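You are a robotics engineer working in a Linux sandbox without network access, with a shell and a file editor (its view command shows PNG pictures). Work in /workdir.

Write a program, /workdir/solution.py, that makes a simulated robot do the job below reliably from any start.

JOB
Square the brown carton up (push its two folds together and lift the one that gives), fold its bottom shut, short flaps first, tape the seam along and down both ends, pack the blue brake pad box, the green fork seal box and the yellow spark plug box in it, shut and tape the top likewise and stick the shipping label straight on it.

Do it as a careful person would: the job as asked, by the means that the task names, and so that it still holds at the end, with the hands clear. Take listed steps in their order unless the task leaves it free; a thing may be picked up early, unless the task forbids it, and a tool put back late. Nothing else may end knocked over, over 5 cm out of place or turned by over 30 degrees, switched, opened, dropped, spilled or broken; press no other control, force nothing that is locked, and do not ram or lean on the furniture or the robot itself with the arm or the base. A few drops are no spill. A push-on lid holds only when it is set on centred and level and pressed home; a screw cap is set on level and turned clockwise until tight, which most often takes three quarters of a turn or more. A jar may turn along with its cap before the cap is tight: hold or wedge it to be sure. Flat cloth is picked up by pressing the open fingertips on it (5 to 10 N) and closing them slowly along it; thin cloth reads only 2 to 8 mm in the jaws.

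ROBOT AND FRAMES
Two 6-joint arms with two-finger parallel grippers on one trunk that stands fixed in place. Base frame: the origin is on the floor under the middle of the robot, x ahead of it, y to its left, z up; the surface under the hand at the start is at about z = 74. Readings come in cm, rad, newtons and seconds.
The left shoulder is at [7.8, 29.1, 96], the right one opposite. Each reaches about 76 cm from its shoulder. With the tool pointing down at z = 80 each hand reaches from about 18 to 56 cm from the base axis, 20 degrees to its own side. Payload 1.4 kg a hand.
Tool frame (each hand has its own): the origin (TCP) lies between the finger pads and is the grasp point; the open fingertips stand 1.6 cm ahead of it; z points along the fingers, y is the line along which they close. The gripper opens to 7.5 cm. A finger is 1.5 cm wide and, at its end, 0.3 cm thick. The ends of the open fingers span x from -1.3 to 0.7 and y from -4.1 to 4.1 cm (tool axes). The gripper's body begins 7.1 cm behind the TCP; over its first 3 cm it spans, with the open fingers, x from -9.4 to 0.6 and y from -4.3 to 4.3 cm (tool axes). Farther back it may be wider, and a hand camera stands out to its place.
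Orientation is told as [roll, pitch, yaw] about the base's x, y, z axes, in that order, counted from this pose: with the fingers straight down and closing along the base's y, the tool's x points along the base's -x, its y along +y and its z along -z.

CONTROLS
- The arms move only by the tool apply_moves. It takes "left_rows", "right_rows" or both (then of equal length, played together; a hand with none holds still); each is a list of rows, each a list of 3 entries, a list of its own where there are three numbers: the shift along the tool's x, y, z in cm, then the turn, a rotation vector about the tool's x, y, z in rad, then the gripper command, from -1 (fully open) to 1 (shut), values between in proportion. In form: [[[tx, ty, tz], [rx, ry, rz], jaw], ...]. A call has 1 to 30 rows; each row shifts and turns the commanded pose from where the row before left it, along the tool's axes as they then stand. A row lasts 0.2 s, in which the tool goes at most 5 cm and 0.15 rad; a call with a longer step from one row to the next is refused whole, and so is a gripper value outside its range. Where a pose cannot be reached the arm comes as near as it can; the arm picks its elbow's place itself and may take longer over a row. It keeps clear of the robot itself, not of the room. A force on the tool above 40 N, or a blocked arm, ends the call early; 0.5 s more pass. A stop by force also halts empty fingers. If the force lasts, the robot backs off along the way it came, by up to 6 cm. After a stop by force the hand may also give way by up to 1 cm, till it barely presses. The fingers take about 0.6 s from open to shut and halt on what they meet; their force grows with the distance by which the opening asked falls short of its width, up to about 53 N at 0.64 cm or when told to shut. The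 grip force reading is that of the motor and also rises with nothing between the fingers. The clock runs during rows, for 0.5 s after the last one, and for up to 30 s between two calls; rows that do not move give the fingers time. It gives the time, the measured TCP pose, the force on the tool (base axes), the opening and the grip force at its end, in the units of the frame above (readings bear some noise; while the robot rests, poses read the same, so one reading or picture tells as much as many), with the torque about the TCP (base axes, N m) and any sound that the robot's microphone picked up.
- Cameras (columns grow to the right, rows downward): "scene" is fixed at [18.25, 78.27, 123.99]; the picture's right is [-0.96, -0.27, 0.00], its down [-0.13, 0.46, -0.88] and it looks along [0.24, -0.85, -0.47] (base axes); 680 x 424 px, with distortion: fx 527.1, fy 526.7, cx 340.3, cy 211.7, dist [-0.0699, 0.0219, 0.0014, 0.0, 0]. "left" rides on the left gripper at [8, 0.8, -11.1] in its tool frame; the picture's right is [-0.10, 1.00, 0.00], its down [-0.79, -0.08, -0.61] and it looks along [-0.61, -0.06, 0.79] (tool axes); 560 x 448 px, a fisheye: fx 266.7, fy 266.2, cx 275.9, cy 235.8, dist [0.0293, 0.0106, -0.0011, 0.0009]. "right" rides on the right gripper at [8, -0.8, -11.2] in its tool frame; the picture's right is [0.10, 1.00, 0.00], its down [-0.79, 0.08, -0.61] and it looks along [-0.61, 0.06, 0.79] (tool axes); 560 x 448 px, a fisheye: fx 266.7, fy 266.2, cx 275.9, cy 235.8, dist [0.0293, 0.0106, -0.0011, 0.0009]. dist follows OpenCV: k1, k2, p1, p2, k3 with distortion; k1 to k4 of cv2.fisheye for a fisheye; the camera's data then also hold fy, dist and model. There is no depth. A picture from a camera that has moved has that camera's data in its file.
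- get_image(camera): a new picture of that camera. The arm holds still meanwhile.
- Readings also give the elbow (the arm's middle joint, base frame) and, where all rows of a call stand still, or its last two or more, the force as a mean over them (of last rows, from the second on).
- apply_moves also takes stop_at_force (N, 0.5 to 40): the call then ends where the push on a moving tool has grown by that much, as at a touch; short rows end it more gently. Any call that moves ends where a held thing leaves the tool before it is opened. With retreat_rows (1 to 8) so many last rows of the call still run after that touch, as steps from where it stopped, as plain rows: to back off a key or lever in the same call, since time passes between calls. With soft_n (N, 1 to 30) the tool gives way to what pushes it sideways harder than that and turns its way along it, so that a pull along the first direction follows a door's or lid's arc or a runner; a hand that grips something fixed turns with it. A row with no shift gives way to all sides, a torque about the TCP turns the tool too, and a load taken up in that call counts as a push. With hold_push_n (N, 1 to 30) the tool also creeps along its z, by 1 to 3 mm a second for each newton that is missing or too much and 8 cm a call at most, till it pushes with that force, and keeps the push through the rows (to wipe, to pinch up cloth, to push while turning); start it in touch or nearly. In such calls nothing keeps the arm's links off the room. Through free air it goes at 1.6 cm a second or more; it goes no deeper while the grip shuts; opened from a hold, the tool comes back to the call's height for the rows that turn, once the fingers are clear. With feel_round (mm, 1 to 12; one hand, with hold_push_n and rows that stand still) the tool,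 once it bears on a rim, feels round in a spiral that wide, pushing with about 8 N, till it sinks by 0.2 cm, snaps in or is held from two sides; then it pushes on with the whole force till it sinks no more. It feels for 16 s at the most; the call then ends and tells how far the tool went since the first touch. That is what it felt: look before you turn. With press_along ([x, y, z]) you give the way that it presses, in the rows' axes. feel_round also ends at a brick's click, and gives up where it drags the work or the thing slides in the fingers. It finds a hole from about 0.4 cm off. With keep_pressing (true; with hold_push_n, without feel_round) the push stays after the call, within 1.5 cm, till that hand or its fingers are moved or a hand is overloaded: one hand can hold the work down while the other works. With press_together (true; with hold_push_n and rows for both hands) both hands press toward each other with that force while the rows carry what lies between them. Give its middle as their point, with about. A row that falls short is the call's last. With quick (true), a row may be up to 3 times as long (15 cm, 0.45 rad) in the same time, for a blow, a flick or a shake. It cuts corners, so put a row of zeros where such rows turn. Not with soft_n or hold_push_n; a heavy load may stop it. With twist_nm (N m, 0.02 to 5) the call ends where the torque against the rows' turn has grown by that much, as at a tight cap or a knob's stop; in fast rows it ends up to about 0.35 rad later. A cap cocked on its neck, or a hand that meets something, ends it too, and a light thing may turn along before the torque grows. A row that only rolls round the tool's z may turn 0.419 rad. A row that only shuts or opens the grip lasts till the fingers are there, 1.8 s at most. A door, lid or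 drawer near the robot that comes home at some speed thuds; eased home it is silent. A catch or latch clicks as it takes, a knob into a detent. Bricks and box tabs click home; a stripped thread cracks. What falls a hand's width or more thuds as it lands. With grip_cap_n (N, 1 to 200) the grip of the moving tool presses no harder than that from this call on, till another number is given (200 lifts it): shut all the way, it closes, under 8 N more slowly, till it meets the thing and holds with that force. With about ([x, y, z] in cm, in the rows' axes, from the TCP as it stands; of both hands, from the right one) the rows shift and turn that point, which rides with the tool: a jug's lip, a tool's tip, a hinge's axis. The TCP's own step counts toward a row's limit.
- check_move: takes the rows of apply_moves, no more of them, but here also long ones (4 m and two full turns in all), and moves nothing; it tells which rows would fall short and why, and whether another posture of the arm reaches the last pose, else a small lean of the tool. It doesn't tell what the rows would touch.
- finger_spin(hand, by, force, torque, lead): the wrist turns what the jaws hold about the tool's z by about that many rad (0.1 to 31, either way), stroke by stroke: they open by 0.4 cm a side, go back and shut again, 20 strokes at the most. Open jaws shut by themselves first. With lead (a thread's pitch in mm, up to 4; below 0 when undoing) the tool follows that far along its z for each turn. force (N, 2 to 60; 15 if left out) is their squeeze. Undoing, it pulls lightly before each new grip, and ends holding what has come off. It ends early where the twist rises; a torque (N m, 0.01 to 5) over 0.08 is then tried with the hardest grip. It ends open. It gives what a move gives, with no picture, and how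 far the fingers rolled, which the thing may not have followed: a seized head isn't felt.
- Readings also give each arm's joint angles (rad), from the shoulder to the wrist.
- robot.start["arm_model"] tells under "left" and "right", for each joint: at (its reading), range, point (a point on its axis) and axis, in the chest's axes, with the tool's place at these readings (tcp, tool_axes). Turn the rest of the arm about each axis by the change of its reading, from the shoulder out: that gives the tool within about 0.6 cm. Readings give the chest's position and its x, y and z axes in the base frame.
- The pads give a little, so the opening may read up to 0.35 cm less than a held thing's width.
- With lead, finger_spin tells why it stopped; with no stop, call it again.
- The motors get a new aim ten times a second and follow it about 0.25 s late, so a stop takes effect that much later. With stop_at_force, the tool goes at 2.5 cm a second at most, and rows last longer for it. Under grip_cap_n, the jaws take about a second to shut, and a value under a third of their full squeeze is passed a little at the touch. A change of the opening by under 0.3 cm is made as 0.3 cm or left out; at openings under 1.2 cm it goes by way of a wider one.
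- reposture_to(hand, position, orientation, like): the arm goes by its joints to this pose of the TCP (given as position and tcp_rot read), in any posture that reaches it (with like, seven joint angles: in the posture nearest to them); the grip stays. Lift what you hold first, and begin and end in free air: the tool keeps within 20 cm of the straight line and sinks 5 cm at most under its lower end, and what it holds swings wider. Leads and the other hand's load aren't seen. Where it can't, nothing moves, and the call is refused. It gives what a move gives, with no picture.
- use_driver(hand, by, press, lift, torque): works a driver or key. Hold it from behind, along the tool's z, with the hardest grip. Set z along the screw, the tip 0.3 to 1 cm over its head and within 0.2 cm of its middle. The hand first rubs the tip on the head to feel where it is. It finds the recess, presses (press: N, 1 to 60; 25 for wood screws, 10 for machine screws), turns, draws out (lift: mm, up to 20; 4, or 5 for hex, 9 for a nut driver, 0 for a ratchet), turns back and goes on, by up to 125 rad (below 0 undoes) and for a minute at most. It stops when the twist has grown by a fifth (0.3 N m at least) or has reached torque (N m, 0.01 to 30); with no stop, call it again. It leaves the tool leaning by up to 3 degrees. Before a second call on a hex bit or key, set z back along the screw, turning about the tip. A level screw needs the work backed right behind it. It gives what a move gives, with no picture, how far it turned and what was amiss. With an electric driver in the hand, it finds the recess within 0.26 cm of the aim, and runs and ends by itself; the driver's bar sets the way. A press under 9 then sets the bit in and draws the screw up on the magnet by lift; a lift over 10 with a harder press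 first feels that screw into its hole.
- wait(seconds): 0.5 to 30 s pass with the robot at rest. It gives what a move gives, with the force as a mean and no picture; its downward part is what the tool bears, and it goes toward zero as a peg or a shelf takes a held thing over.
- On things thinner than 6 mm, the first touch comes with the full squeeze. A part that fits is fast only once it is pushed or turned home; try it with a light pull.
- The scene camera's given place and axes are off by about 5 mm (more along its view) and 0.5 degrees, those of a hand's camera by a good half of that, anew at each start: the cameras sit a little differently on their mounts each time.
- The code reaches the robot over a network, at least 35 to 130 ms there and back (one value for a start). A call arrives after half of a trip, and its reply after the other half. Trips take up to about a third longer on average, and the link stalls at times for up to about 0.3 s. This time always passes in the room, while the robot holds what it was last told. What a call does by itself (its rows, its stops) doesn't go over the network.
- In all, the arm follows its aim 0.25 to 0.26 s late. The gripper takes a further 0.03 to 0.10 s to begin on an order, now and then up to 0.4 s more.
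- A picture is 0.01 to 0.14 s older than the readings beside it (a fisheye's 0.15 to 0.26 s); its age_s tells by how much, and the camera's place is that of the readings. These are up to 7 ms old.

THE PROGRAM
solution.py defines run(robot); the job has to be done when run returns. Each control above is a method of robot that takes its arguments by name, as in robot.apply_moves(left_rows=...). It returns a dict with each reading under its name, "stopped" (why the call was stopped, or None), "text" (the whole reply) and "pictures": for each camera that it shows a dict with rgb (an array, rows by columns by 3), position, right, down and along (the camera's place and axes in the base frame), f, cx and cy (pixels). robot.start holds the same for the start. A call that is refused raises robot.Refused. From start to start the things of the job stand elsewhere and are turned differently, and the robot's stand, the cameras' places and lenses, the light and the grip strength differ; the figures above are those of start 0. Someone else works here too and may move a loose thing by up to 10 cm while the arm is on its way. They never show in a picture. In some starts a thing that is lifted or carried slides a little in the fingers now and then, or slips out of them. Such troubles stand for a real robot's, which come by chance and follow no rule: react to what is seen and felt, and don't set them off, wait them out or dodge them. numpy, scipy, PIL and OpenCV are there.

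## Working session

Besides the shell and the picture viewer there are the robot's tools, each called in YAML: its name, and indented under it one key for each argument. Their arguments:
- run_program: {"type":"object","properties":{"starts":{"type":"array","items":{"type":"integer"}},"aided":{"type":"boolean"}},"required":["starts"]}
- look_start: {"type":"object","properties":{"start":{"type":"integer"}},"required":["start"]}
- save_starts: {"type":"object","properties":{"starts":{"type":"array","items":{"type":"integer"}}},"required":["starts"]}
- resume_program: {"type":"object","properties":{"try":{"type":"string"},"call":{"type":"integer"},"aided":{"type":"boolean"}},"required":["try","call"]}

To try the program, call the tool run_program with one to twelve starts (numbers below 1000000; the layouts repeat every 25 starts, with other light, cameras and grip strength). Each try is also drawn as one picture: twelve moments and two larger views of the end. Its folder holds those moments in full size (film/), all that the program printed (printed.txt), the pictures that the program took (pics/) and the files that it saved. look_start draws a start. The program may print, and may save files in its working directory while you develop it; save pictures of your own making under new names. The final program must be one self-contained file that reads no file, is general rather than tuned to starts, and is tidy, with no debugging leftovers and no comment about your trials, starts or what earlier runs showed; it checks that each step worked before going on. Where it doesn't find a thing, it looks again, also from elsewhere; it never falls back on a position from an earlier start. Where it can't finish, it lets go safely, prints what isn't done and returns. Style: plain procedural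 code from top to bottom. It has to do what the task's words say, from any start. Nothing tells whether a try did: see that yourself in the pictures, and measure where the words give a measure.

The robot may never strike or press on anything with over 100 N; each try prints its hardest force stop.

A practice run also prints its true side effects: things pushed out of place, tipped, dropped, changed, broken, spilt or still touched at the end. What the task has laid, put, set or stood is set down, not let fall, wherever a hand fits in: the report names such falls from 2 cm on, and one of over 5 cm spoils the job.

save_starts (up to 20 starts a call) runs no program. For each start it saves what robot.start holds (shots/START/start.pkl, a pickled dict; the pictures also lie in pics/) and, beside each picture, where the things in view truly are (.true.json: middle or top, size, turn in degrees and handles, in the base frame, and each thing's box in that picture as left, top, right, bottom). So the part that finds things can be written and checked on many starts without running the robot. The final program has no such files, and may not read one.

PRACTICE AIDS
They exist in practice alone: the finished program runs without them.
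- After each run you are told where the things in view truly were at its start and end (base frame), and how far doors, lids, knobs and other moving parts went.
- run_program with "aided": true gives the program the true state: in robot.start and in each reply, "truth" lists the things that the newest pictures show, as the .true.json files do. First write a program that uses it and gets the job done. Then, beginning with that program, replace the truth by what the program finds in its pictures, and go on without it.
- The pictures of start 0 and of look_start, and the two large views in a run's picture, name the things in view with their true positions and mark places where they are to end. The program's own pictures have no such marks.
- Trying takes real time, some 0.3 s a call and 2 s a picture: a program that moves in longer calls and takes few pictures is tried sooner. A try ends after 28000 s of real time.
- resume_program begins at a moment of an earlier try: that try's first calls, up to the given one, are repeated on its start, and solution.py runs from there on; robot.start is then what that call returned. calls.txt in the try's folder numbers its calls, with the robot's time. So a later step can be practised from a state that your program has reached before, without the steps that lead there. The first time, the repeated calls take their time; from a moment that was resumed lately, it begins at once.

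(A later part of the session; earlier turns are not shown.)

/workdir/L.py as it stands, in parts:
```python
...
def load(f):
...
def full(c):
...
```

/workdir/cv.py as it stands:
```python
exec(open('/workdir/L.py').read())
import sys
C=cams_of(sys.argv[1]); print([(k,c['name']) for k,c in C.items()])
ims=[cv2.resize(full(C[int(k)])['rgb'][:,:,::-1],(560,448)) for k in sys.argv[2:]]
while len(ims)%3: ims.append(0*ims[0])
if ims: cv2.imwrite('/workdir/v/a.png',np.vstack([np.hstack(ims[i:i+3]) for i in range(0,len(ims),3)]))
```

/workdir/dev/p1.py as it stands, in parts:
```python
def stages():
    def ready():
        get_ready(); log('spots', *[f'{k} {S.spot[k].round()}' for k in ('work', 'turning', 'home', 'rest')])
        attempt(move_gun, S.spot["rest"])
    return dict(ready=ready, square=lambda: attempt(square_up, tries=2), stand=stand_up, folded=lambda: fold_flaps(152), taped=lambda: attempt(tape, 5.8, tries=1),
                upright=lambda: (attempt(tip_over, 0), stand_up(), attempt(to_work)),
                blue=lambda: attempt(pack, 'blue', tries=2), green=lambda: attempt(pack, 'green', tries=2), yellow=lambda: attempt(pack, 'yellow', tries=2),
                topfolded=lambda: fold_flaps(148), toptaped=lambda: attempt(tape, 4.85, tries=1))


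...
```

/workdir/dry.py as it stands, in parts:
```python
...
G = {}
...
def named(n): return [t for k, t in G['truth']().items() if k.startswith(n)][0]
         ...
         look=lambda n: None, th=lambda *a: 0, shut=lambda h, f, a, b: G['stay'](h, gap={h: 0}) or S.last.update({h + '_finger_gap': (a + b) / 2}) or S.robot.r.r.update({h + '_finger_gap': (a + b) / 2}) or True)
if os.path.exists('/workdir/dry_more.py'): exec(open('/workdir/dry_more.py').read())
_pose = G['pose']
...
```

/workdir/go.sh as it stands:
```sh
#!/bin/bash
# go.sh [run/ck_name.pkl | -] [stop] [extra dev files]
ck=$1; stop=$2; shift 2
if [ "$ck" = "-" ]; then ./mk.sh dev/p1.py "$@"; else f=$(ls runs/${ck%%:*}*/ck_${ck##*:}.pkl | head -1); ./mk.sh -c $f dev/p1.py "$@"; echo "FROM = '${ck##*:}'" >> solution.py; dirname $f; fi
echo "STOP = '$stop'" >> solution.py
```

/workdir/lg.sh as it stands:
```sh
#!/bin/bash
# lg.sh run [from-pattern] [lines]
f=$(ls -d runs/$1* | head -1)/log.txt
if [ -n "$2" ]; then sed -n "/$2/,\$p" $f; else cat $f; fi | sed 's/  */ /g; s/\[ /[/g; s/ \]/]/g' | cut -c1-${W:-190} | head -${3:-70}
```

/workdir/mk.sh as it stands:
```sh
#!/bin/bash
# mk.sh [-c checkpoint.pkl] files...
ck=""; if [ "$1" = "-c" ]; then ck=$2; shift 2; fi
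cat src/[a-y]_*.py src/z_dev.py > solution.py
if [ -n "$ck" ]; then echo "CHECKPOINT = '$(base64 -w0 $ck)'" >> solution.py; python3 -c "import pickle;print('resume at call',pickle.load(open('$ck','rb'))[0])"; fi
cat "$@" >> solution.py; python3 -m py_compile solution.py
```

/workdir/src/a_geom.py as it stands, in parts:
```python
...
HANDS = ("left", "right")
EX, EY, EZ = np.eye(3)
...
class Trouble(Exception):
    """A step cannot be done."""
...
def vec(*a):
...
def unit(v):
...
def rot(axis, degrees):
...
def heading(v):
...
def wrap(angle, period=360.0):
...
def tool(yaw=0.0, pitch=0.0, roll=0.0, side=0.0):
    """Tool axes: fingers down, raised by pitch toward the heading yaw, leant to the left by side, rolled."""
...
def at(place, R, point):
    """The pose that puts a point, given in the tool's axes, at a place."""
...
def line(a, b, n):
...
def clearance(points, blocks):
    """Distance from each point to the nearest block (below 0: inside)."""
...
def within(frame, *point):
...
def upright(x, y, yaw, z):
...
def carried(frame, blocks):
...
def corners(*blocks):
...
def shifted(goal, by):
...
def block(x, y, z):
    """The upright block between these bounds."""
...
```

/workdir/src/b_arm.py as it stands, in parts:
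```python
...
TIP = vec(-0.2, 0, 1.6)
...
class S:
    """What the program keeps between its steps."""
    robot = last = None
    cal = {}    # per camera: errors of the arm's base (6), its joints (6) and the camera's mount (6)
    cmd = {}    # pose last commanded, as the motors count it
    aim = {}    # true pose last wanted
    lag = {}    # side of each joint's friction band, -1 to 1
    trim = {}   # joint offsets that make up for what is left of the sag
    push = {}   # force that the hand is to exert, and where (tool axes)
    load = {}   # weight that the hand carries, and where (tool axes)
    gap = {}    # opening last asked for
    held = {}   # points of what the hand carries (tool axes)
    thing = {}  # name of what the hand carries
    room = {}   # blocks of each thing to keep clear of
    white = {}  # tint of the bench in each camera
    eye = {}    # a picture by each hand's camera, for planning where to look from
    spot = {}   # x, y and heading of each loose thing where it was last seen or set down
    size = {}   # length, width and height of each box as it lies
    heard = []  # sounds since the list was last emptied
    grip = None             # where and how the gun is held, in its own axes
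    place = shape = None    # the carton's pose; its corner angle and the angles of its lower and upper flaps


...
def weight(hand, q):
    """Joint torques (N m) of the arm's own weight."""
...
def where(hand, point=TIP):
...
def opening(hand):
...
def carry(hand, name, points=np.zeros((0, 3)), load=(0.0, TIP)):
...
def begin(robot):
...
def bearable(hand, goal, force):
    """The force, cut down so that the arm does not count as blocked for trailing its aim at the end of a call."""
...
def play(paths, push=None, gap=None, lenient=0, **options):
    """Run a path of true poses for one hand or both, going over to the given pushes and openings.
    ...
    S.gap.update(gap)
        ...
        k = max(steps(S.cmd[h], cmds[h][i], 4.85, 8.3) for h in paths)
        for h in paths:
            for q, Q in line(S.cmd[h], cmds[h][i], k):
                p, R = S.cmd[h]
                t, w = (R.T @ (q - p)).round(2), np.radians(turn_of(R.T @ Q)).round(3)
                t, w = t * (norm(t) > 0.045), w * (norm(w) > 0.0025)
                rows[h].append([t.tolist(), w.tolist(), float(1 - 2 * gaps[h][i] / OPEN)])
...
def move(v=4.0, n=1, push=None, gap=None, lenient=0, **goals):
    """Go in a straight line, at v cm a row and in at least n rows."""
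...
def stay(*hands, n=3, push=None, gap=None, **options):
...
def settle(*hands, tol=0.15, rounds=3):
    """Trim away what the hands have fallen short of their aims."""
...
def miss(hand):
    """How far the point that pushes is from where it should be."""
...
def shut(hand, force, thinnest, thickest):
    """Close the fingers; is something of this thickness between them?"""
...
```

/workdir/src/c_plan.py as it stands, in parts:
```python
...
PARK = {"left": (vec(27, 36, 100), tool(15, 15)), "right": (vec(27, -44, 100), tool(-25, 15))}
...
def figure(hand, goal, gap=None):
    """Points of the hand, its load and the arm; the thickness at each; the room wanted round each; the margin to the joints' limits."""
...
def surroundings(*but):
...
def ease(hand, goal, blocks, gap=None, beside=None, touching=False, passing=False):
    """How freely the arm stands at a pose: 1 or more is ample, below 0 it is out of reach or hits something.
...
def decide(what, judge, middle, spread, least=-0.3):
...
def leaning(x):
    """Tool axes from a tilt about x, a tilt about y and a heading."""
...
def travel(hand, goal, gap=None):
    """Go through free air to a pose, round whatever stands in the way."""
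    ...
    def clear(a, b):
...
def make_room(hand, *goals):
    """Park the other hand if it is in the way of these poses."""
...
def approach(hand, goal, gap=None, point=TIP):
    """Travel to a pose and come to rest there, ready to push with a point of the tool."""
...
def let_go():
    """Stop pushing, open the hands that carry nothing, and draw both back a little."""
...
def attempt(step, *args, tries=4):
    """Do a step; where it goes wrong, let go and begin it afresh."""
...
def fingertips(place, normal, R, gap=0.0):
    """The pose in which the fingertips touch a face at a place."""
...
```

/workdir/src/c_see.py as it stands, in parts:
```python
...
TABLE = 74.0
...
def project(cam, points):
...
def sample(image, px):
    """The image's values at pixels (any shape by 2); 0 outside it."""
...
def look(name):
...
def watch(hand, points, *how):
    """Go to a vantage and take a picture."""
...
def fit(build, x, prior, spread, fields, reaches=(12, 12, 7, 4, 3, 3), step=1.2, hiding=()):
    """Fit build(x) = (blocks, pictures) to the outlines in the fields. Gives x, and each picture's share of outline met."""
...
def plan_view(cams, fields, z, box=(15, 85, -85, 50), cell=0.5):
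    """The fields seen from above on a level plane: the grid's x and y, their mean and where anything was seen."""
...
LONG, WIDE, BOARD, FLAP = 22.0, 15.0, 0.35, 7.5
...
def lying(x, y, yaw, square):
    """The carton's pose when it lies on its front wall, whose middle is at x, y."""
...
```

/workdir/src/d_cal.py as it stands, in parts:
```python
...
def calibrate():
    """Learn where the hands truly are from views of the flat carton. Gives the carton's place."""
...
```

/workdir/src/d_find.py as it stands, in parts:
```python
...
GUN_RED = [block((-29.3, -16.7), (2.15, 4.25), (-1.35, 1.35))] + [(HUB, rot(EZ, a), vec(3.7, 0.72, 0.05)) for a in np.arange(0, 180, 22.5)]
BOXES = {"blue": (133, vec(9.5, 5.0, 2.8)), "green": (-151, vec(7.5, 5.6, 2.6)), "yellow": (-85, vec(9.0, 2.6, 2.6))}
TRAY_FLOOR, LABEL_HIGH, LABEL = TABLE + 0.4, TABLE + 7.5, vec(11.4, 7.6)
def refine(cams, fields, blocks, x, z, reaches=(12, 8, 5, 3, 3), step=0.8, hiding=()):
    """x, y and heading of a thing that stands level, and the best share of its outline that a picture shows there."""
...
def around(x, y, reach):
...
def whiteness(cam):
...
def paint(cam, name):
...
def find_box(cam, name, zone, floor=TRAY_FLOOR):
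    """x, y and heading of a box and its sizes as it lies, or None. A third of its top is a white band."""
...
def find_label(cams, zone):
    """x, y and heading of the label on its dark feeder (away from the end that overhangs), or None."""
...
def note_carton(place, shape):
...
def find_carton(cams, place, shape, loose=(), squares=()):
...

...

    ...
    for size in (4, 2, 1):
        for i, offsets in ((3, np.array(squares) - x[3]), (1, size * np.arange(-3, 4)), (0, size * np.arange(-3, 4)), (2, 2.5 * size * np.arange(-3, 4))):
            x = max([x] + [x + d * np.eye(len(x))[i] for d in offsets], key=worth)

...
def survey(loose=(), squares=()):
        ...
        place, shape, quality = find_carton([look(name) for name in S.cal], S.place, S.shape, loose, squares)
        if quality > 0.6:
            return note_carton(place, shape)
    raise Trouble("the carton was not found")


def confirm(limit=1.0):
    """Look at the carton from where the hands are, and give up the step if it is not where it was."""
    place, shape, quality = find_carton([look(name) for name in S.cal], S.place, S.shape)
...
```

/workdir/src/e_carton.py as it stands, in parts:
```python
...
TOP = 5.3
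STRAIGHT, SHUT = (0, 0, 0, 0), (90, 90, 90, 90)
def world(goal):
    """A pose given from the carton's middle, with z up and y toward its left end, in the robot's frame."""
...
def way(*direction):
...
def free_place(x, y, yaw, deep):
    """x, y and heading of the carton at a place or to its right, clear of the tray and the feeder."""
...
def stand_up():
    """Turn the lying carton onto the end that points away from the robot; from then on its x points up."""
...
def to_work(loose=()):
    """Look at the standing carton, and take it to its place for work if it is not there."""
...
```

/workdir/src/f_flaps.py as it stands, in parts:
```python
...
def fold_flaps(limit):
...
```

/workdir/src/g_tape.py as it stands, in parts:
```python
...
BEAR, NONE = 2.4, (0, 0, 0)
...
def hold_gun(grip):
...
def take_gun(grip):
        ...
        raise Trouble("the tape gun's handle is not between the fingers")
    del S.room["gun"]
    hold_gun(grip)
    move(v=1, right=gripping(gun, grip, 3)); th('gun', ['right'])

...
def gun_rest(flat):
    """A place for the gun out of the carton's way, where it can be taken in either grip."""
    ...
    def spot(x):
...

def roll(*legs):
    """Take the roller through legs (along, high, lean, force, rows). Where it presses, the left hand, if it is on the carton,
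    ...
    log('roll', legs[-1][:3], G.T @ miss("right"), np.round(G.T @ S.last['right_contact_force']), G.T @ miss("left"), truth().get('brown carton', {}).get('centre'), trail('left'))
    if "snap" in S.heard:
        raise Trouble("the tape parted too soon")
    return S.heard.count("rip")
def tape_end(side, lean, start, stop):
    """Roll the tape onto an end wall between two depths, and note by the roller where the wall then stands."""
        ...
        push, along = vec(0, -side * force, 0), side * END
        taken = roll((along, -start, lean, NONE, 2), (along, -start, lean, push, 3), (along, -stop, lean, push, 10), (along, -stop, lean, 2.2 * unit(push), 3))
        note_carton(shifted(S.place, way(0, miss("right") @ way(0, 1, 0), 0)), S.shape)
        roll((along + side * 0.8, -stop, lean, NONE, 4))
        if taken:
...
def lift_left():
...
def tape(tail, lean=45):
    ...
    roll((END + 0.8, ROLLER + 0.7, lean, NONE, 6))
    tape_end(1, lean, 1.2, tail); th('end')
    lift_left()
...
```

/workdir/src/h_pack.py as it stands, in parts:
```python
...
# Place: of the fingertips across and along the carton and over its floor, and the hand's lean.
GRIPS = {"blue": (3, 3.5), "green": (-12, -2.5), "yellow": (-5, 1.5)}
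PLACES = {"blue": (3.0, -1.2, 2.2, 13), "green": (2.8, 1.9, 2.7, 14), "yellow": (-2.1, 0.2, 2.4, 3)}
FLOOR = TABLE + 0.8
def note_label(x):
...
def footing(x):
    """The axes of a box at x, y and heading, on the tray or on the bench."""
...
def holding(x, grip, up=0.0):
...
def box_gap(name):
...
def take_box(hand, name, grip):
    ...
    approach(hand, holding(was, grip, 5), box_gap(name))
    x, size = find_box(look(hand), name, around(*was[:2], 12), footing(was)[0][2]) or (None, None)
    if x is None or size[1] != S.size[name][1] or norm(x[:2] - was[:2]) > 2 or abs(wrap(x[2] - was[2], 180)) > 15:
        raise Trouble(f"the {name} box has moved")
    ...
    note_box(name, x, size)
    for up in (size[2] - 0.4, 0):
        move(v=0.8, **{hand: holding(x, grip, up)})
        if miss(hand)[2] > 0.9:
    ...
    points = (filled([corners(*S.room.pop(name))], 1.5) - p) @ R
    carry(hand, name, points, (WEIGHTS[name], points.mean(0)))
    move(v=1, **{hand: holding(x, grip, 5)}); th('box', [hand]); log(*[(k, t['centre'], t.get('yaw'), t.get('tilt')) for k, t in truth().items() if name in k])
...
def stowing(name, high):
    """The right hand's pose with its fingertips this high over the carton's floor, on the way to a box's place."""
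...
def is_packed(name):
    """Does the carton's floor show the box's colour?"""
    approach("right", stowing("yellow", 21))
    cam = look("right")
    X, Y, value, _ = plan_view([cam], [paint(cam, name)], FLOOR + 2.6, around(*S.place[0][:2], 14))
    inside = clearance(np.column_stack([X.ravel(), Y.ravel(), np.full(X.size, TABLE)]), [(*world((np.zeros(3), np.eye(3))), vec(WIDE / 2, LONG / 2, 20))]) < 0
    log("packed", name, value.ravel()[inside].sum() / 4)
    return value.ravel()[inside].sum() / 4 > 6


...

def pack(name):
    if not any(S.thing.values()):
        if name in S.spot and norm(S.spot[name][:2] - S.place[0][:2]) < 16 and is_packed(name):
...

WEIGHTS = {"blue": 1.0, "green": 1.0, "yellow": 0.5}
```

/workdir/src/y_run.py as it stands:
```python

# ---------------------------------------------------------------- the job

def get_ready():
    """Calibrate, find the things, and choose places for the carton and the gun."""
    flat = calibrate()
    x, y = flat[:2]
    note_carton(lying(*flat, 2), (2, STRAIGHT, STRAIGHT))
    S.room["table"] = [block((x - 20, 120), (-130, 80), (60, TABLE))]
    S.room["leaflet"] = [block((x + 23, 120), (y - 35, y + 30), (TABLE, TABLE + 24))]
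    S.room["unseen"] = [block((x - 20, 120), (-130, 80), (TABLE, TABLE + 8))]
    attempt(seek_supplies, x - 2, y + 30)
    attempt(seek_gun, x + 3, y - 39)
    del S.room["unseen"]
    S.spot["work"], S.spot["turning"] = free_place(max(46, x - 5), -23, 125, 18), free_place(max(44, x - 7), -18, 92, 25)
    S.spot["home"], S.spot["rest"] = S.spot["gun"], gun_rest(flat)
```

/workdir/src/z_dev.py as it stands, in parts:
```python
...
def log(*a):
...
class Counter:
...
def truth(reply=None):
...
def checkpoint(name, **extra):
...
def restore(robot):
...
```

```bash
cd /workdir; cat > src/i_label.py <<'E'


# ---------------------------------------------------------------- the label

PINCH = LABEL[0] / 2 - 1.4      # from the label's middle to the fingertips that hold it
SHEET = [(np.zeros(3), np.eye(3), vec(*LABEL, 0.02) / 2)]


def seek_label():
    x, y = S.spot["label"][:2]
    for how in ((12, 18, 0), (16, 24, 30), (16, 24, -30)):
        found = find_label([watch("left", corners(block((x - 9, x + 9), (y - 9, y + 9), (LABEL_HIGH, LABEL_HIGH))), *how)], around(x, y, 22))
        if found is not None:
            return note_label(found)
    raise Trouble("the label was not found on its feeder")


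def take_label():
    """Pinch the label's overhanging end with the left hand and peel it up off its feeder."""
    travel("right", PARK["right"])
    seek_label()
    label, blocks = upright(*S.spot["label"], LABEL_HIGH), surroundings()
    pose_at = lambda x, back, up=0: at(within(label, -PINCH - back, 0, up), label[1] @ tool(x[1], x[0], -90), TIP)
    peel = ((1, 1), (2.5, 3), (4, 6), (4, 10), (4, 15))
    x = decide("take the label", lambda x: (ease("left", pose_at(x, *a), blocks, 3.0, touching=True) for a in ((0, 0), (3.5, 0), *peel[2:])), (76, 0), (4, 6))
    approach("left", pose_at(x, 3.5), 3.0)
    move(v=0.7, left=pose_at(x, 0))
    settle("left")
    if not shut("left", 200, -0.5, 0.3):
        raise Trouble("the fingers do not close on the label")
    S.grip = x[1]
    carry("left", "label", vec(0, 0, 1.6) + np.array([(a, -b * 0.6, b) for a in (-4, 0, 4) for b in (3, 6, 8.5)]))
    play(dict(left=[goal for a, b in itertools.pairwise(((0, 0), *peel)) for goal in line(pose_at(x, *a), pose_at(x, *b), 5)])); lab('peeled')


def label_place():
    """The label's axes where it is to be: on the top, on the near side of the seam, with x toward the right end."""
    return world((vec(-2.8, 0, TOP), rot(EZ, -90)))


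def laying(high, back, askew=(0, 0, 0)):
    """The left hand's pose while it lays the label, which it holds this far ahead, to the left and turned."""
    frame = label_place()
    return at(within(frame, -PINCH - back - askew[0], -askew[1], high), frame[1] @ tool(S.grip - askew[2], 70, -90), TIP)


def sight_label():
    """See with the right hand's camera how the label hangs from the left hand."""
    tip, axes = within(label_place(), -PINCH, 0, 9), label_place()[1]

    def sheet(x):
        R = axes @ rot(EZ, x[2]) @ rot(EY, x[3])
        return carried((tip + axes @ (x[0], x[1], x[4]) + R @ (PINCH, 0, 0), R), SHEET)

    prior = vec(0, 0, 0, 30, 0)
    cam = watch("right", corners(*sheet(prior)), 4, 16)
    tip = where("left")
    x, shares = fit(lambda x: (sheet(x), [cam]), prior, prior, (0.6, 0.6, 6, 8, 0.3), [whiteness(cam)], (30, 20, 12, 7, 4, 3), 0.5)
    log("hanging", x, shares)
    if shares[0] < 0.3:
        carry("left", None)
        raise Trouble("the label is not in the fingers")
    return x[:3]


def dab(pose_at, along, force):
    move(v=1, right=pose_at(along, 1.5))
    move(v=0.5, right=pose_at(along), push=dict(right=bearable("right", pose_at(along), -force * EZ)), lenient=2); lab('dab')


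def stick_label():
    """Lay the label on the top, hold it down with the right hand while the left lets go, and press it on all along."""
    if not S.thing["left"]:
        to_work()
        take_label()
    approach("left", laying(9, 0))
    askew = sight_label()
    confirm(2.5)
    blocks, beside = surroundings(), figure("left", laying(0.5, 0, askew), 1.2)
    pose_for = lambda x, along, high=0.0: fingertips(within(label_place(), along, 0, high), EZ, leaning(x), 3.0)
    judge = lambda x: (ease("right", pose_for(x, *a), blocks, 3.0, beside, True) for a in ((4.5, 0), (1, 0), (1, 3)))
    x = decide("press the label on", judge, (0, 0, heading(label_place()[1][:, 0])), (10, 10, 15))
    pose_at = functools.partial(pose_for, x)
    make_room("left", laying(0.5, 0, askew))
    move(v=1, left=laying(7, -3, askew))
    settle("left")
    play(dict(left=[laying(high, math.sqrt(9.9**2 - high**2) - 10, askew) for high in np.linspace(7, 0.5, 16)[1:]])); lab('laid')
    carry("left", None)
    approach("right", pose_at(4, 3), 3.0)
    for along, force in ((4, 8), (1, 14), (-1, 8), (-3, 8), (-4.8, 8), (2.5, 8), (4.8, 8)):
        dab(pose_at, along, force)
        if along == 1:
            stay("left", gap=dict(left=1.2))
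            move(v=0.3, left=laying(0.7, 5, askew)); lab('off')
            lift_left()
        move(v=0.7, n=3, right=pose_at(along, 1.5), push=dict(right=np.zeros(3)))
    move(v=2, right=pose_at(along, 6))


def check_label():
    middle, axes = label_place()
    cam = watch("right", corners(*carried(label_place(), SHEET)), 8, 18)
    x, share = refine([cam], [whiteness(cam)], SHEET, vec(*middle[:2], heading(axes[:, 0])), middle[2], (25, 15, 8, 5, 3, 3), 0.5)
    log("stuck", x - vec(*middle[:2], heading(axes[:, 0])), share)
    if share < 0.5 or abs(wrap(x[2] - heading(axes[:, 0]))) > 6:
        raise Trouble("the label is not seen to lie straight on the top")
E
cat >> src/z_dev.py <<'E'


def lab(tag, hands=HANDS):
    log(f'{tag:7s}#{S.robot.n}', *[f"{h[0].upper()}{where(h).round(1)} e{miss(h).round(1)} F{np.round(S.last[h + '_contact_force']).astype(int)} g{opening(h):.1f}" for h in hands],
        *[f"{t['centre']} yaw {t['yaw']} tilt {t['tilt']} {t['foot_top_z']}" for k, t in truth().items() if k == 'shipping label'], truth().get('brown carton', {}).get('centre'))
E
python3 - <<'E'
p='/workdir/dev/p1.py'; s=open(p).read()
s=s.replace("toptaped=lambda: attempt(tape, 4.85, tries=1))","toptaped=lambda: attempt(tape, 4.85, tries=1),\n                label=lambda: (attempt(stick_label, tries=1), check_label()), home=lambda: (attempt(move_gun, S.spot['home']), [travel(h, PARK[h]) for h in HANDS]))")
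open(p,'w').write(s)
E
./go.sh 095:toptaped home
```

```text
resume at call 921
runs/095_start1
```

resume_program:
  try: "095_start1"
  call: 921
  aided: true

```text
start 1: the program ran to its end; ended at 1818 s after 90 calls; force stops 0; side effects: none; picture: runs/096_start1/film.png
truly, at the start (base frame, cm): brown carton middle [48.0, -12.0, 74.2], turned -90.0 degrees; blue brake pad box middle [46.6, 25.2, 75.8], turned -9.0 degrees; brown carton inside top [43.5, -12.0, 81.8], turned -90.0 degrees; green fork seal box middle [43.9, 10.5, 75.7], turned -10.0 degrees; yellow spark plug box middle [45.8, 17.7, 75.7], turned -8.0 degrees; shipping label middle [59.9, 13.0, 81.5], turned -90.0 degrees; brown carton left bottom flap middle [39.5, -8.5, 74.8], turned to 0.0 degrees (shut 90.0, open 0.0); brown carton front bottom flap middle [39.1, -12.0, 74.2], turned to 0.0 degrees (shut 90.0, open 0.0); brown carton left wall middle [48.0, -8.5, 74.8], turned to 2.0 degrees (shut 90.0, open 0.0); brown carton back bottom flap middle [39.1, -27.0, 75.1], turned to 0.0 degrees (shut 90.0, open 0.0); brown carton right bottom flap middle [39.5, -30.5, 74.4], turned to -0.0 degrees (shut 90.0, open 0.0); brown carton back wall middle [48.0, -27.0, 75.1], turned to 178.0 degrees (shut 90.0, open 0.0); brown carton left top flap middle [56.5, -8.5, 74.8], turned to 0.0 degrees (shut 90.0, open 0.0); brown carton front top flap middle [56.9, -12.0, 74.2], turned to 0.0 degrees (shut 90.0, open 0.0); brown carton right wall middle [48.0, -30.5, 74.4], turned to 2.0 degrees (shut 90.0, open 0.0); brown carton back top flap middle [56.9, -27.0, 75.1], turned to 0.0 degrees (shut 90.0, open 0.0)
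truly, at the end (base frame, cm): brown carton middle [52.3, -17.7, 79.2], turned -56.0 degrees; shipping label middle [43.7, -23.6, 84.5], turned -144.0 degrees; brown carton back top flap middle [42.9, -24.5, 84.3], turned to 90.3 degrees (shut 90.0, open 0.0); brown carton back wall middle [39.8, -26.6, 79.2], turned to 91.4 degrees (shut 90.0, open 0.0); brown carton right top flap middle [50.1, -28.3, 83.9], turned to 90.1 degrees (shut 90.0, open 0.0); brown carton right wall middle [52.3, -31.4, 79.2], turned to 88.6 degrees (shut 90.0, open 0.0); brown carton left top flap middle [42.0, -16.0, 83.9], turned to 90.3 degrees (shut 90.0, open 0.0); brown carton back bottom flap middle [42.9, -24.5, 74.2], turned to 90.0 degrees (shut 90.0, open 0.0); brown carton front top flap middle [49.1, -19.8, 84.3], turned to 90.2 degrees (shut 90.0, open 0.0); orange spares tray middle [45.4, 17.8, 74.7], turned -99.0 degrees; red tape gun middle [53.4, -53.1, 76.9], turned -21.0 degrees; brown carton left wall middle [39.8, -12.9, 79.2], turned to 88.6 degrees (shut 90.0, open 0.0)
truly, parts that move: brown carton left bottom flap turns from 90 (shut) to 0 (open) degrees: 0 at the start, 0 to 0 on the way, 0 at the end; brown carton front bottom flap turns from 90 (shut) to 0 (open) degrees: 0 at the start, 0 to 0 on the way, 0 at the end; brown carton left wall turns from 90 (shut) to 0 (open) degrees: 2 at the start, 2 to 88.6 on the way, 88.6 at the end; brown carton back bottom flap turns from 90 (shut) to 0 (open) degrees: 0 at the start, 0 to 90 on the way, 90 at the end; brown carton right bottom flap turns from 90 (shut) to 0 (open) degrees: -0 at the start, -0 to 89.7 on the way, 89.7 at the end; brown carton back wall turns from 90 (shut) to 0 (open) degrees: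 178 at the start, 91.4 to 178 on the way, 91.4 at the end; brown carton left top flap turns from 90 (shut) to 0 (open) degrees: 0 at the start, 0 to 90.5 on the way, 90.3 at the end; brown carton front top flap turns from 90 (shut) to 0 (open) degrees: 0 at the start, 0 to 90.3 on the way, 90.2 at the end
```

```bash
cd /workdir; W=220 ./lg.sh 096; python3 cv.py 096
```

```text
== stick_label
carton [0.01 0.07 -0.21 88.03] [0.96 0.49 0.6] [0.98 0.97 0.98] err [-0.12 -0.44 0.07] spread 0.03 sq 88.5
label [59.57 11.99 -0.32] 0.96 0.97
decide take the label [76. 0.] 1.0
peeled #942 L[51.4 11.9 96.7] e[0.1 -0.1 0.2] F[0 0 -2] g0.0 R[27.5 -44.4 98.5] e[-0. -0.2 0.] F[-1 1 -2] g7.5 [55.6, 13.0, 95.0] yaw -90.0 tilt 27 [92.6, 97.3] [52.3, -17.7, 79.2]
hanging [0.25 0.3 -0.19 33.91 0.27] [0.71]
carton [-0.07 -0.22 0.98 87.78] [0.88 0.35 0.55] [0.97 0.97 0.63] err [-0.19 -0.66 0.07] spread 0.14 sq 88.5
decide press the label on [0. 0. -55.11] 1.0
laid #954 L[40.8 -20.9 85.3] e[-0. 0. 0.2] F[1 0 2] g0.0 R[46.6 -20.5 96.2] e[-0.3 0.2 -0.2] F[-3 -1 -2] g7.5 [43.8, -23.7, 85.2] yaw -144.0 tilt 2 [84.5, 85.9] [52.3, -17.7, 79.2]
dab #959 L[40.7 -20.9 85.2] e[-0. 0. 0.2] F[3 0 1] g0.0 R[45.6 -28. 84.5] e[-0.3 -0.3 -0.1] F[0 -1 13] g2.9 [43.8, -23.7, 85.2] yaw -144.0 tilt 0 [84.5, 85.8] [52.3, -17.7, 79.2]
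dab #962 L[40.7 -20.9 85.2] e[-0. 0. 0.1] F[3 -2 0] g0.0 R[43.9 -25.4 84.5] e[-0.3 -0.2 -0.1] F[0 -1 18] g2.9 [43.8, -23.7, 85.1] yaw -144.0 tilt 0 [84.4, 85.8] [52.3, -17.7, 79.2]
off #964 L[37.8 -16.7 85.] e[-0. 0. -0.2] F[2 -3 -2] g1.2 R[43.9 -25.4 84.5] e[-0.3 -0.2 -0.1] F[0 -2 18] g2.9 [43.7, -23.6, 84.7] yaw -144.0 tilt 0 [84.4, 85.0] [52.3, -17.7, 79.2]
dab #970 L[27.7 36.1 98.8] e[0.1 -0. 0.3] F[1 0 -1] g1.2 R[42.6 -23.8 84.4] e[-0.4 -0.2 -0.1] F[2 -2 12] g2.9 [43.7, -23.6, 84.5] yaw -144.0 tilt 0 [84.4, 84.7] [52.3, -17.7, 79.2]
dab #973 L[27.7 36.2 98.9] e[0.1 -0. 0.4] F[-1 -1 -1] g1.2 R[41.5 -22.1 84.4] e[-0.3 -0.2 -0.1] F[1 -1 14] g2.9 [43.7, -23.6, 84.5] yaw -144.0 tilt 0 [84.4, 84.5] [52.3, -17.7, 79.2]
dab #976 L[27.7 36.2 98.9] e[0.1 0. 0.4] F[0 0 -2] g1.2 R[40.3 -20.7 84.5] e[-0.5 -0.2 -0.1] F[0 -2 12] g2.9 [43.7, -23.6, 84.5] yaw -144.0 tilt 0 [84.4, 84.5] [52.3, -17.7, 79.2]
dab #979 L[27.7 36.2 99.] e[0.2 0. 0.4] F[0 0 -1] g1.2 R[44.6 -26.9 84.5] e[-0.4 -0.4 -0.1] F[2 0 13] g2.9 [43.7, -23.6, 84.5] yaw -144.0 tilt 0 [84.4, 84.5] [52.3, -17.7, 79.2]
dab #982 L[27.7 36.2 99.] e[0.1 0. 0.5] F[0 0 -2] g1.2 R[45.9 -28.8 84.4] e[-0.4 -0.5 -0.1] F[1 0 12] g2.9 [43.7, -23.6, 84.5] yaw -144.0 tilt 0 [84.4, 84.5] [52.3, -17.7, 79.2]
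stuck [-0.08 0.27 1.01] 1.0
checkpoint label call 987
== move_gun
gun [56.22 -57.25 27.85] 0.66 0.83
decide take the gun [20. 0.] 1.0
gun again [-0.08 0.22 0.75] 0.639344262295082
gun #999 [52.3, -17.7, 79.2] -56.0 90 bb=90 bt=90 rt=90 rw=89 R[38.5 -63.4 78.4] e[0.4 -0.2 -0.] F[1 -1 -7] g2.2 d3.5/4
put #1004 [52.3, -17.7, 79.2] -56.0 90 bb=90 bt=90 ft=90 lt=90 rt=90 lw=89 R[48.3 -53.6 75.3] e[-0.2 0.2 -0.2] F[0 0 1] g2.2 d1.2/1
gun [64.54 -63.42 -21.09] 0.58 0.69
checkpoint home call 1011
[(925, 'scene'), (926, 'left'), (927, 'right'), (931, 'left'), (949, 'right'), (950, 'scene'), (951, 'left'), (952, 'right'), (987, 'right'), (990, 'right'), (995, 'right'), (1009, 'right')]
```

```bash
cd /workdir; python3 cv.py 096 931 949 987 >/dev/null; python3 - <<'E'
import json
for c in ('right','scene','left'):
    for t in json.load(open(f'/workdir/shots/1/pics/000_{c}.true.json'))['things']:
        if 'gun' in t['name']: print(c,t['centre'],t['yaw'])
E
grep -m3 -n "^gun\|^spots" runs/067*/log.txt
```

```text
20:gun [ 64.83 -63.49 -20.84] 0.83 0.74
22:spots work [ 46. -23. 125.] turning [ 44. -18.  92.] home [ 65. -63. -21.] rest [ 55. -57.  29.]
24:gun [ 64.68 -63.5  -20.88] 0.75 0.82
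```

View /workdir/v/a.png

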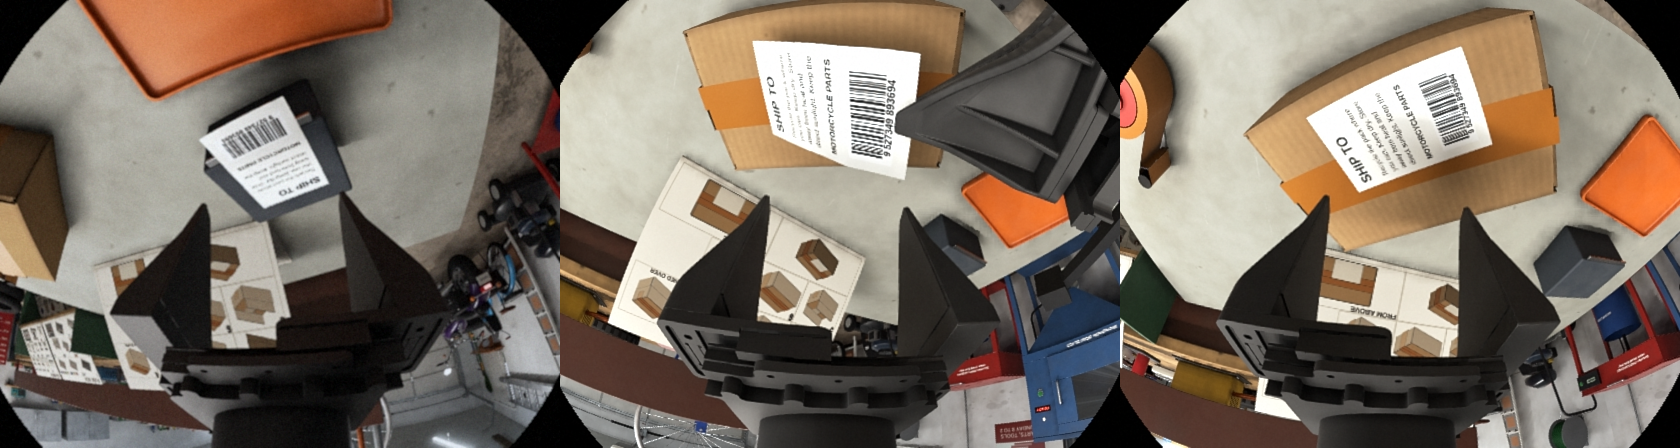

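```bash
cd /workdir; python3 - <<'E'
def sub(p,*pairs):
    s=open(p).read()
    for a,b in pairs:
        assert a in s,(p,a); s=s.replace(a,b)
    open(p,'w').write(s)
sub('src/b_arm.py',('''            for h in paths:
                if "measured one" in''','''            for h in paths:
                if S.thing[h] and "left the tool" in S.last["stopped"]:
                    S.spot[S.thing[h]], lenient = vec(*where(h)[:2], 0), 0
                    carry(h, None)
                if "measured one" in'''),
 ("    grip = None             # where and how the gun is held, in its own axes","    grip = None             # where and how the carried thing is held"))
sub('src/d_find.py',
 ('''BOXES = {"blue": (133, vec(9.5, 5.0, 2.8)), "green": (-151, vec(7.5, 5.6, 2.6)), "yellow": (-85, vec(9.0, 2.6, 2.6))}''',
  '''# Each box's hue, sizes and weight.
BOXES = {"blue": (133, vec(9.5, 5.0, 2.8), 1.7), "green": (-151, vec(7.5, 5.6, 2.6), 0.8), "yellow": (-85, vec(9.0, 2.6, 2.6), 0.6)}'''),
 ('''        for i, offsets in ((3, np.array(squares) - x[3]), (1, size * np.arange(-3, 4)), (0, size * np.arange(-3, 4)), (2, 2.5 * size * np.arange(-3, 4))):
''','''        flaps = [(i, [angle - x[i] for angle in (2, 50, 90) if abs(angle - x[i]) > 20]) for i in range(4, len(x))]
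        for i, offsets in ((3, np.array(squares) - x[3]), (1, size * np.arange(-3, 4)), (0, size * np.arange(-3, 4)), (2, 2.5 * size * np.arange(-3, 4)), *flaps):
'''),
 ('''def confirm(limit=1.0):
    """Look at the carton from where the hands are, and give up the step if it is not where it was."""''',
  '''def confirm(limit=1.0, least=0.0):
    """Look at the carton from where the hands are, and give up the step if it has moved beyond the limit. A shift under least is not noted."""'''),
 ("    if quality > 0.6:\n        note_carton(place, shape)\n        if moved","    if quality > 0.6 and moved > least:\n        note_carton(place, shape)\n        if moved"))
sub('src/g_tape.py',
 ("def roll(*legs):","def roll(*legs, may_part=False):"),
 ('    if "snap" in S.heard:\n        raise Trouble("the tape parted','    if "snap" in S.heard and not may_part:\n        raise Trouble("the tape parted'),
 ("(along, -stop, lean, 2.2 * unit(push), 3))","(along, -stop, lean, 2.2 * unit(push), 3), may_part=True)"),
 ("roll((along + side * 0.8, -stop, lean, NONE, 4))","roll((along + side * 0.8, -stop, lean, NONE, 4), may_part=True)"),
 ("tape_end(1, lean, 1.2, tail)","tape_end(1, lean, 1.2, tail + 0.3)"),
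 ('''    del S.room["gun"]
    hold_gun(grip)''','''    del S.room["gun"]
    S.spot.setdefault("home", x)
    hold_gun(grip)'''))
sub('src/h_pack.py',
 ('"green": (-12, -2.5)','"green": (-12, -2.7)'),
 ("(WEIGHTS[name], points","(BOXES[name][2], points"),
 ('''

WEIGHTS = {"blue": 1.0, "green": 1.0, "yellow": 0.5}''',''),
 ('''    x, size = find_box(look(hand), name, around(*was[:2], 12), footing(was)[0][2]) or (None, None)
    if x is None or size[1]''','''    find = lambda cam: find_box(cam, name, around(*was[:2], 12), footing(was)[0][2])
    x, size = find(look(hand)) or find(watch(hand, corners(*S.room[name]), 14, 13, 20)) or (None, None)
    if x is None or size[1]'''),
 ('''    for up in (size[2] - 0.4, 0):
        move(v=0.8''','''    travel(hand, holding(x, grip, 5), box_gap(name))
    for up in (size[2] - 0.4, 0):
        move(v=0.8'''),
 ('''    approach("right", stowing("yellow", 21))
    cam = look("right")
    X, Y, value, _ = plan_view([cam], [paint(cam, name)], FLOOR + 2.6, around(*S.place[0][:2], 14))
    inside = clearance(np.column_stack([X.ravel(), Y.ravel(), np.full(X.size, TABLE)]), [(*world((np.zeros(3), np.eye(3))), vec(WIDE / 2, LONG / 2, 20))]) < 0
    log("packed", name, value.ravel()[inside].sum() / 4)
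    return value.ravel()[inside].sum() / 4 > 6
''','''    floor = np.array([world((vec(a, b, -2), np.eye(3)))[0] for a in np.arange(-6.5, 7, 0.5) for b in np.arange(-10, 10.5, 0.5)])
    for goal in (stowing("yellow", 21), shifted(stowing("green", 23), way(0, -5, 0))):
        travel("right", goal)
        stay("right", n=1)
        cam = look("right")
        log("packed", name, [round(float(sample(paint(cam, n), project(cam, floor)).sum() / 4), 1) for n in BOXES])
        if sample(paint(cam, name), project(cam, floor)).sum() > 16:
            return True
    return False
'''))
sub('src/i_label.py',("    confirm(2.5)\n","    confirm(2.5, 0.8)\n"))
open('src/y_run.py','w').write('''

# ---------------------------------------------------------------- the job

def get_ready():
    """Calibrate, find the things, choose places for the carton, and set the gun down out of its way."""
    flat = calibrate()
    x, y = flat[:2]
    note_carton(lying(*flat, 2), (2, STRAIGHT, STRAIGHT))
    S.room["table"] = [block((x - 20, 120), (-130, 80), (60, TABLE))]
    S.room["leaflet"] = [block((x + 23, 120), (y - 35, y + 30), (TABLE, TABLE + 24))]
    S.room["unseen"] = [block((x - 20, 120), (-130, 80), (TABLE, TABLE + 8))]
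    attempt(seek_supplies, x - 2, y + 30)
    attempt(seek_gun, x + 3, y - 39)
    del S.room["unseen"]
    S.spot["work"], S.spot["turning"] = free_place(max(46, x - 5), -23, 125, 18), free_place(max(44, x - 7), -18, 92, 25)
    S.spot["rest"] = gun_rest(flat); log('spots', *[f'{k} {S.spot[k].round()}' for k in ('work', 'turning', 'gun', 'rest')])
    attempt(move_gun, S.spot["rest"])


def turn_upright():
    attempt(tip_over, 0)
    stand_up()


def label_carton():
    attempt(stick_label)
    check_label()


def tidy_up():
    """Set down a box that is still held, put the gun back and draw the hands clear."""
    for hand in HANDS:
        if S.thing[hand] in BOXES:
            attempt(hand_on, hand, S.thing[hand])
    if "home" in S.spot:
        travel("left", PARK["left"])
        attempt(move_gun, S.spot["home"])
    for hand in HANDS:
        attempt(travel, hand, PARK[hand])


JOB = [("find the things", get_ready),
       ("square the carton up", lambda: attempt(square_up)),
       ("stand it on its top", stand_up),
       ("fold its bottom shut", lambda: fold_flaps(152)),
       ("tape its bottom", lambda: attempt(tape, 5.8)),
       ("turn it upright", turn_upright),
       *((f"pack the {name} box", functools.partial(attempt, pack, name)) for name in BOXES),
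       ("fold its top shut", lambda: fold_flaps(148)),
       ("tape its top", lambda: attempt(tape, 4.9)),
       ("stick the label on", label_carton)]


def run(robot):
    begin(robot)
    for k, (_, step) in enumerate(JOB):
        try:
            step()
        except (Trouble, robot.Refused) as trouble:
            print(f"Stopped, as {trouble}. Not done:", ", ".join(what for what, _ in JOB[k:]))
            let_go()
            break
    try:
        tidy_up()
    except (Trouble, robot.Refused) as trouble:
        print(f"Stopped, as {trouble}. Not done: put the tape gun back and draw the hands clear")
''')
open('dev/p1.py','w').write('''
NAMES = 'ready square stand folded taped upright blue green yellow topfolded toptaped label home'.split()


def run(robot):
    todo = dict(zip(NAMES, [s for _, s in JOB] + [tidy_up])); names = NAMES
    if 'CHECKPOINT' in globals():
        restore(robot); names = names[names.index(FROM) + 1:]
    else:
        begin(Counter(robot))
    for name in names:
        try:
            todo[name]()
        except Trouble as t:
            log('FAILED', name, t); print('FAILED', name, t); return
        checkpoint(name)
        if name == globals().get('STOP'): return
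''')
open('dry_more.py','w').write('''
def f_box2(cam, n, *a, **k): return (S.spot[n] if n in S.spot else vec(*named(n)['centre'][:2], named(n)['yaw'] % 180)), G['BOXES'][n][1]
_roll = G['roll']
def f_roll(*a, **k): _roll(*a, **k); return 3
_move = G['move']
def f_move(*a, **k): _move(*a, **k); S.heard.append('snap')
def f_sight(): G['watch']('right', G['corners'](*G['carried'](G['shifted'](G['label_place'](), 6 * G['EZ']), G['SHEET'])), 4, 16); return np.zeros(3)
def f_packed(n):
    for goal in (G['stowing']("yellow", 21), G['shifted'](G['stowing']("green", 23), G['way'](0, -5, 0))): G['travel']('right', goal)
    return S.spot[n][2] == 0
G.update(find_box=f_box2, roll=f_roll, move=f_move, check_grip=lambda: 0, is_packed=f_packed, sight_label=f_sight, check_label=lambda: 0, lab=lambda *a: 0)
''')
E
sed -i 's/^def pack(name):/def pack(name):\n    """Put a box in the carton; where the right hand cannot take it as it lies, it is first set down elsewhere."""/' src/h_pack.py
sed -i 's/^    if not any(S.thing.values()):/    if not any(S.thing.values()):\n        to_work()/' src/h_pack.py
cat dryall.sh; ./go.sh - home; OMP_NUM_THREADS=1 python3 dry.py 1
```

```text
#!/bin/bash
# dry-run all layouts on two cores
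(for k in $(seq 0 2 24); do DRY=/tmp/dryA OMP_NUM_THREADS=1 python3 dry.py $k; cp /tmp/dryA/log.txt /tmp/dry_$k.txt; done > /tmp/dA.txt 2>&1) &
(for k in $(seq 1 2 23); do DRY=/tmp/dryB OMP_NUM_THREADS=1 python3 dry.py $k; cp /tmp/dryB/log.txt /tmp/dry_$k.txt; done > /tmp/dB.txt 2>&1) &
wait; cat /tmp/dA.txt /tmp/dB.txt | cut -c1-${W:-330}
FAILED blue a place is out of the right hand's reach
1 ok 321 cpu 23 ["TROUBLE a place is out of the right hand's reach", "TROUBLE a place is out of the right hand's reach", "TROUBLE a place is out of the right hand's reach", "TROUBLE a place is out of the right hand's reach"]
```

```bash
cd /workdir; python3 - <<'E'
def sub(p,*pairs):
    s=open(p).read()
    for a,b in pairs:
        assert a in s,(p,a); s=s.replace(a,b)
    open(p,'w').write(s)
sub('src/h_pack.py',('''    for goal in (stowing("yellow", 21), shifted(stowing("green", 23), way(0, -5, 0))):
        travel("right", goal)
        stay("right", n=1)
        cam = look("right")
''','''    for back, turned in ((1, 0), (7, -60)):
        cam = watch("right", floor[::40], back, 30, turned)
'''))
sub('dry_more.py',('''    for goal in (G['stowing']("yellow", 21), G['shifted'](G['stowing']("green", 23), G['way'](0, -5, 0))): G['travel']('right', goal)
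''','''    for b, t in ((1, 0), (7, -60)): G['watch']('right', G['corners']((*G['world']((-2 * G['EZ'], np.eye(3))), vec(6.5, 10, 0))), b, 30, t)
'''))
E
cat > sub.py <<'E'
def sub(p,*pairs):
    s=open(p).read()
    for a,b in pairs:
        assert a in s,(p,a); s=s.replace(a,b)
    open(p,'w').write(s)
E
./go.sh - home; W=260 ./dryall.sh
```

```text
0 ok 559 cpu 46 []
FAILED blue there is no room to set the blue box down
2 ok 281 cpu 28 ['TROUBLE there is no room to set the blue box down', 'TROUBLE there is no room to set the blue box down', 'TROUBLE there is no room to set the blue box down', 'TROUBLE there is no room to set the blue box down']
4 ok 559 cpu 51 ['decide take the label [75.98 -1.08] -0.1']
FAILED blue there is no room to set the blue box down
6 ok 282 cpu 32 ['decide clamp the carton [ 52.5   66.1  -14.89  20.14] 0.17', 'TROUBLE there is no room to set the blue box down', 'TROUBLE there is no room to set the blue box down', 'TROUBLE there is no room to set the blue box down', 'TROUBLE there is no r
8 ok 545 cpu 38 []
FAILED blue there is no room to set the blue box down
10 ok 289 cpu 25 ['TROUBLE there is no room to set the blue box down', 'TROUBLE there is no room to set the blue box down', 'TROUBLE there is no room to set the blue box down', 'TROUBLE there is no room to set the blue box down']
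12 ok 563 cpu 40 []
14 ok 554 cpu 41 []
16 ok 560 cpu 39 []
18 ok 563 cpu 42 []
20 ok 562 cpu 41 []
22 ok 558 cpu 40 []
24 ok 562 cpu 42 []
1 ok 560 cpu 43 []
3 ok 557 cpu 44 []
5 ok 538 cpu 41 []
7 ok 560 cpu 45 []
9 ok 562 cpu 43 []
11 ok 528 cpu 36 []
13 ok 559 cpu 39 []
15 ok 558 cpu 40 ['decide clamp the carton [34.97 46.15  2.87 21.99] 0.43']
FAILED label the left hand finds no free way
17 ok 535 cpu 110 ['decide take the label [74.6   2.25] -0.14', 'TROUBLE the left hand finds no free way', 'decide take the label [74.6   2.25] -0.14', 'TROUBLE the left hand finds no free way', 'decide take the label [74.6   2.25] -0.14', 'TROUBLE the left ha
19 ok 554 cpu 40 []
21 ok 557 cpu 45 []
23 ok 564 cpu 40 []
```

```bash
cd /workdir; for k in 2 6 10 17 4 0 8; do echo "-- $k"; grep -h "^spots\|^hand on\|^ways" /tmp/dry_$k.txt | uniq | head -4 | cut -c1-170; done; python3 - <<'E'
import json
for k in (2,6,10,17,4):
    T={}
    for c in ('scene','left','right'):
        for t in json.load(open(f'/workdir/shots/{k}/pics/000_{c}.true.json'))['things']: T[t['name']]=t
    print(k,[(n[:6],t['centre'][:2],t['yaw']) for n,t in T.items() if n[:4] in('blue','gree','yell','ship') or n=='brown carton'])
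E
```

```text
-- 2
spots work [ 47. -25. 125.] turning [ 45. -23.  92.] gun [ 69. -65.  -8.] rest [ 58. -68.  18.]
ways {'left': (array([22.]), 1.0), 'right': (array([29.81]), 0.9890503389300116)}
hand on [ 42.41 -11.94 -33.53] -0.6604169247370001
-- 6
spots work [ 48. -29. 125.] turning [ 46. -27.  92.] gun [ 70. -71.  -8.] rest [ 57. -74.  10.]
ways {'left': (array([22.]), 1.0), 'right': (array([45.6]), 0.93689605023543)}
hand on [ 48.84   0.55 -14.31] -0.324666987146949
-- 10
spots work [ 46. -24. 125.] turning [ 44. -21.  92.] gun [ 65. -66.  -8.] rest [ 55. -69.  20.]
ways {'left': (array([22.]), 1.0), 'right': (array([25.61]), 1.0)}
hand on [ 41.     4.99 -12.08] -0.39999999999999153
-- 17
spots work [ 46. -23. 125.] turning [ 44. -28.  92.] gun [ 65. -71.  -8.] rest [ 53. -75.  10.]
ways {'left': (array([22.]), 1.0), 'right': (array([44.02]), 1.0)}
hand on [ 39.19  -3.83 -31.17] 0.8
ways {'left': (array([22.]), 1.0), 'right': (array([22.]), 1.0)}
-- 4
spots work [ 48. -23. 125.] turning [ 46. -18.  92.] gun [ 70. -66.  -8.] rest [ 58. -69.  17.]
ways {'left': (array([24.75]), 1.0), 'right': (array([45.6]), -1.1933153027073857)}
hand on [45.01 -1.71 -4.53] 0.8
ways {'left': (array([22.]), 1.0), 'right': (array([22.]), 1.0)}
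-- 0
spots work [ 46. -23. 125.] turning [ 44. -18.  92.] gun [ 60. -51.  -8.] rest [ 50. -52.  31.]
ways {'left': (array([22.]), 1.0), 'right': (array([45.6]), -5.805886905633077)}
hand on [38.61  3.55 -5.73] 0.8
ways {'left': (array([22.]), 1.0), 'right': (array([26.34]), 0.9963191442289201)}
-- 8
spots work [ 46. -23. 125.] turning [ 44. -19.  92.] gun [ 64. -66.  -8.] rest [ 55. -68.  21.]
ways {'left': (array([22.]), 1.0), 'right': (array([32.1]), 1.0)}
hand on [ 34.84  -9.58 -84.55] 0.23931377861850958
ways {'left': (array([22.]), 1.0), 'right': (array([22.]), 1.0)}
2 [('brown ', [52.4, -21.5], -89.0), ('blue b', [45.4, 11.7], 9.0), ('green ', [47.5, -3.1], 8.0), ('yellow', [47.0, 4.3], 11.0), ('shippi', [63.3, -2.6], -87.0)]
6 [('brown ', [53.0, -27.0], -90.0), ('blue b', [49.1, 8.9], -16.0), ('green ', [44.8, -5.4], -17.0), ('yellow', [47.4, 1.6], -14.0), ('shippi', [63.3, -4.3], -91.0)]
10 [('brown ', [47.6, -22.4], -90.0), ('blue b', [40.3, 12.7], 3.0), ('green ', [40.8, -2.2], 2.0), ('yellow', [41.1, 5.3], 4.0), ('shippi', [58.3, 1.6], -75.0)]
17 [('brown ', [48.0, -27.0], -90.0), ('blue b', [50.1, 11.2], -90.0), ('green ', [35.2, 11.5], -91.0), ('yellow', [42.6, 10.8], -89.0), ('shippi', [57.9, -7.0], -89.0)]
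4 [('brown ', [53.0, -22.0], -90.0), ('blue b', [54.3, 11.0], -93.0), ('green ', [39.4, 12.0], -94.0), ('yellow', [46.8, 11.0], -91.0), ('shippi', [64.4, -3.4], -88.0)]
```

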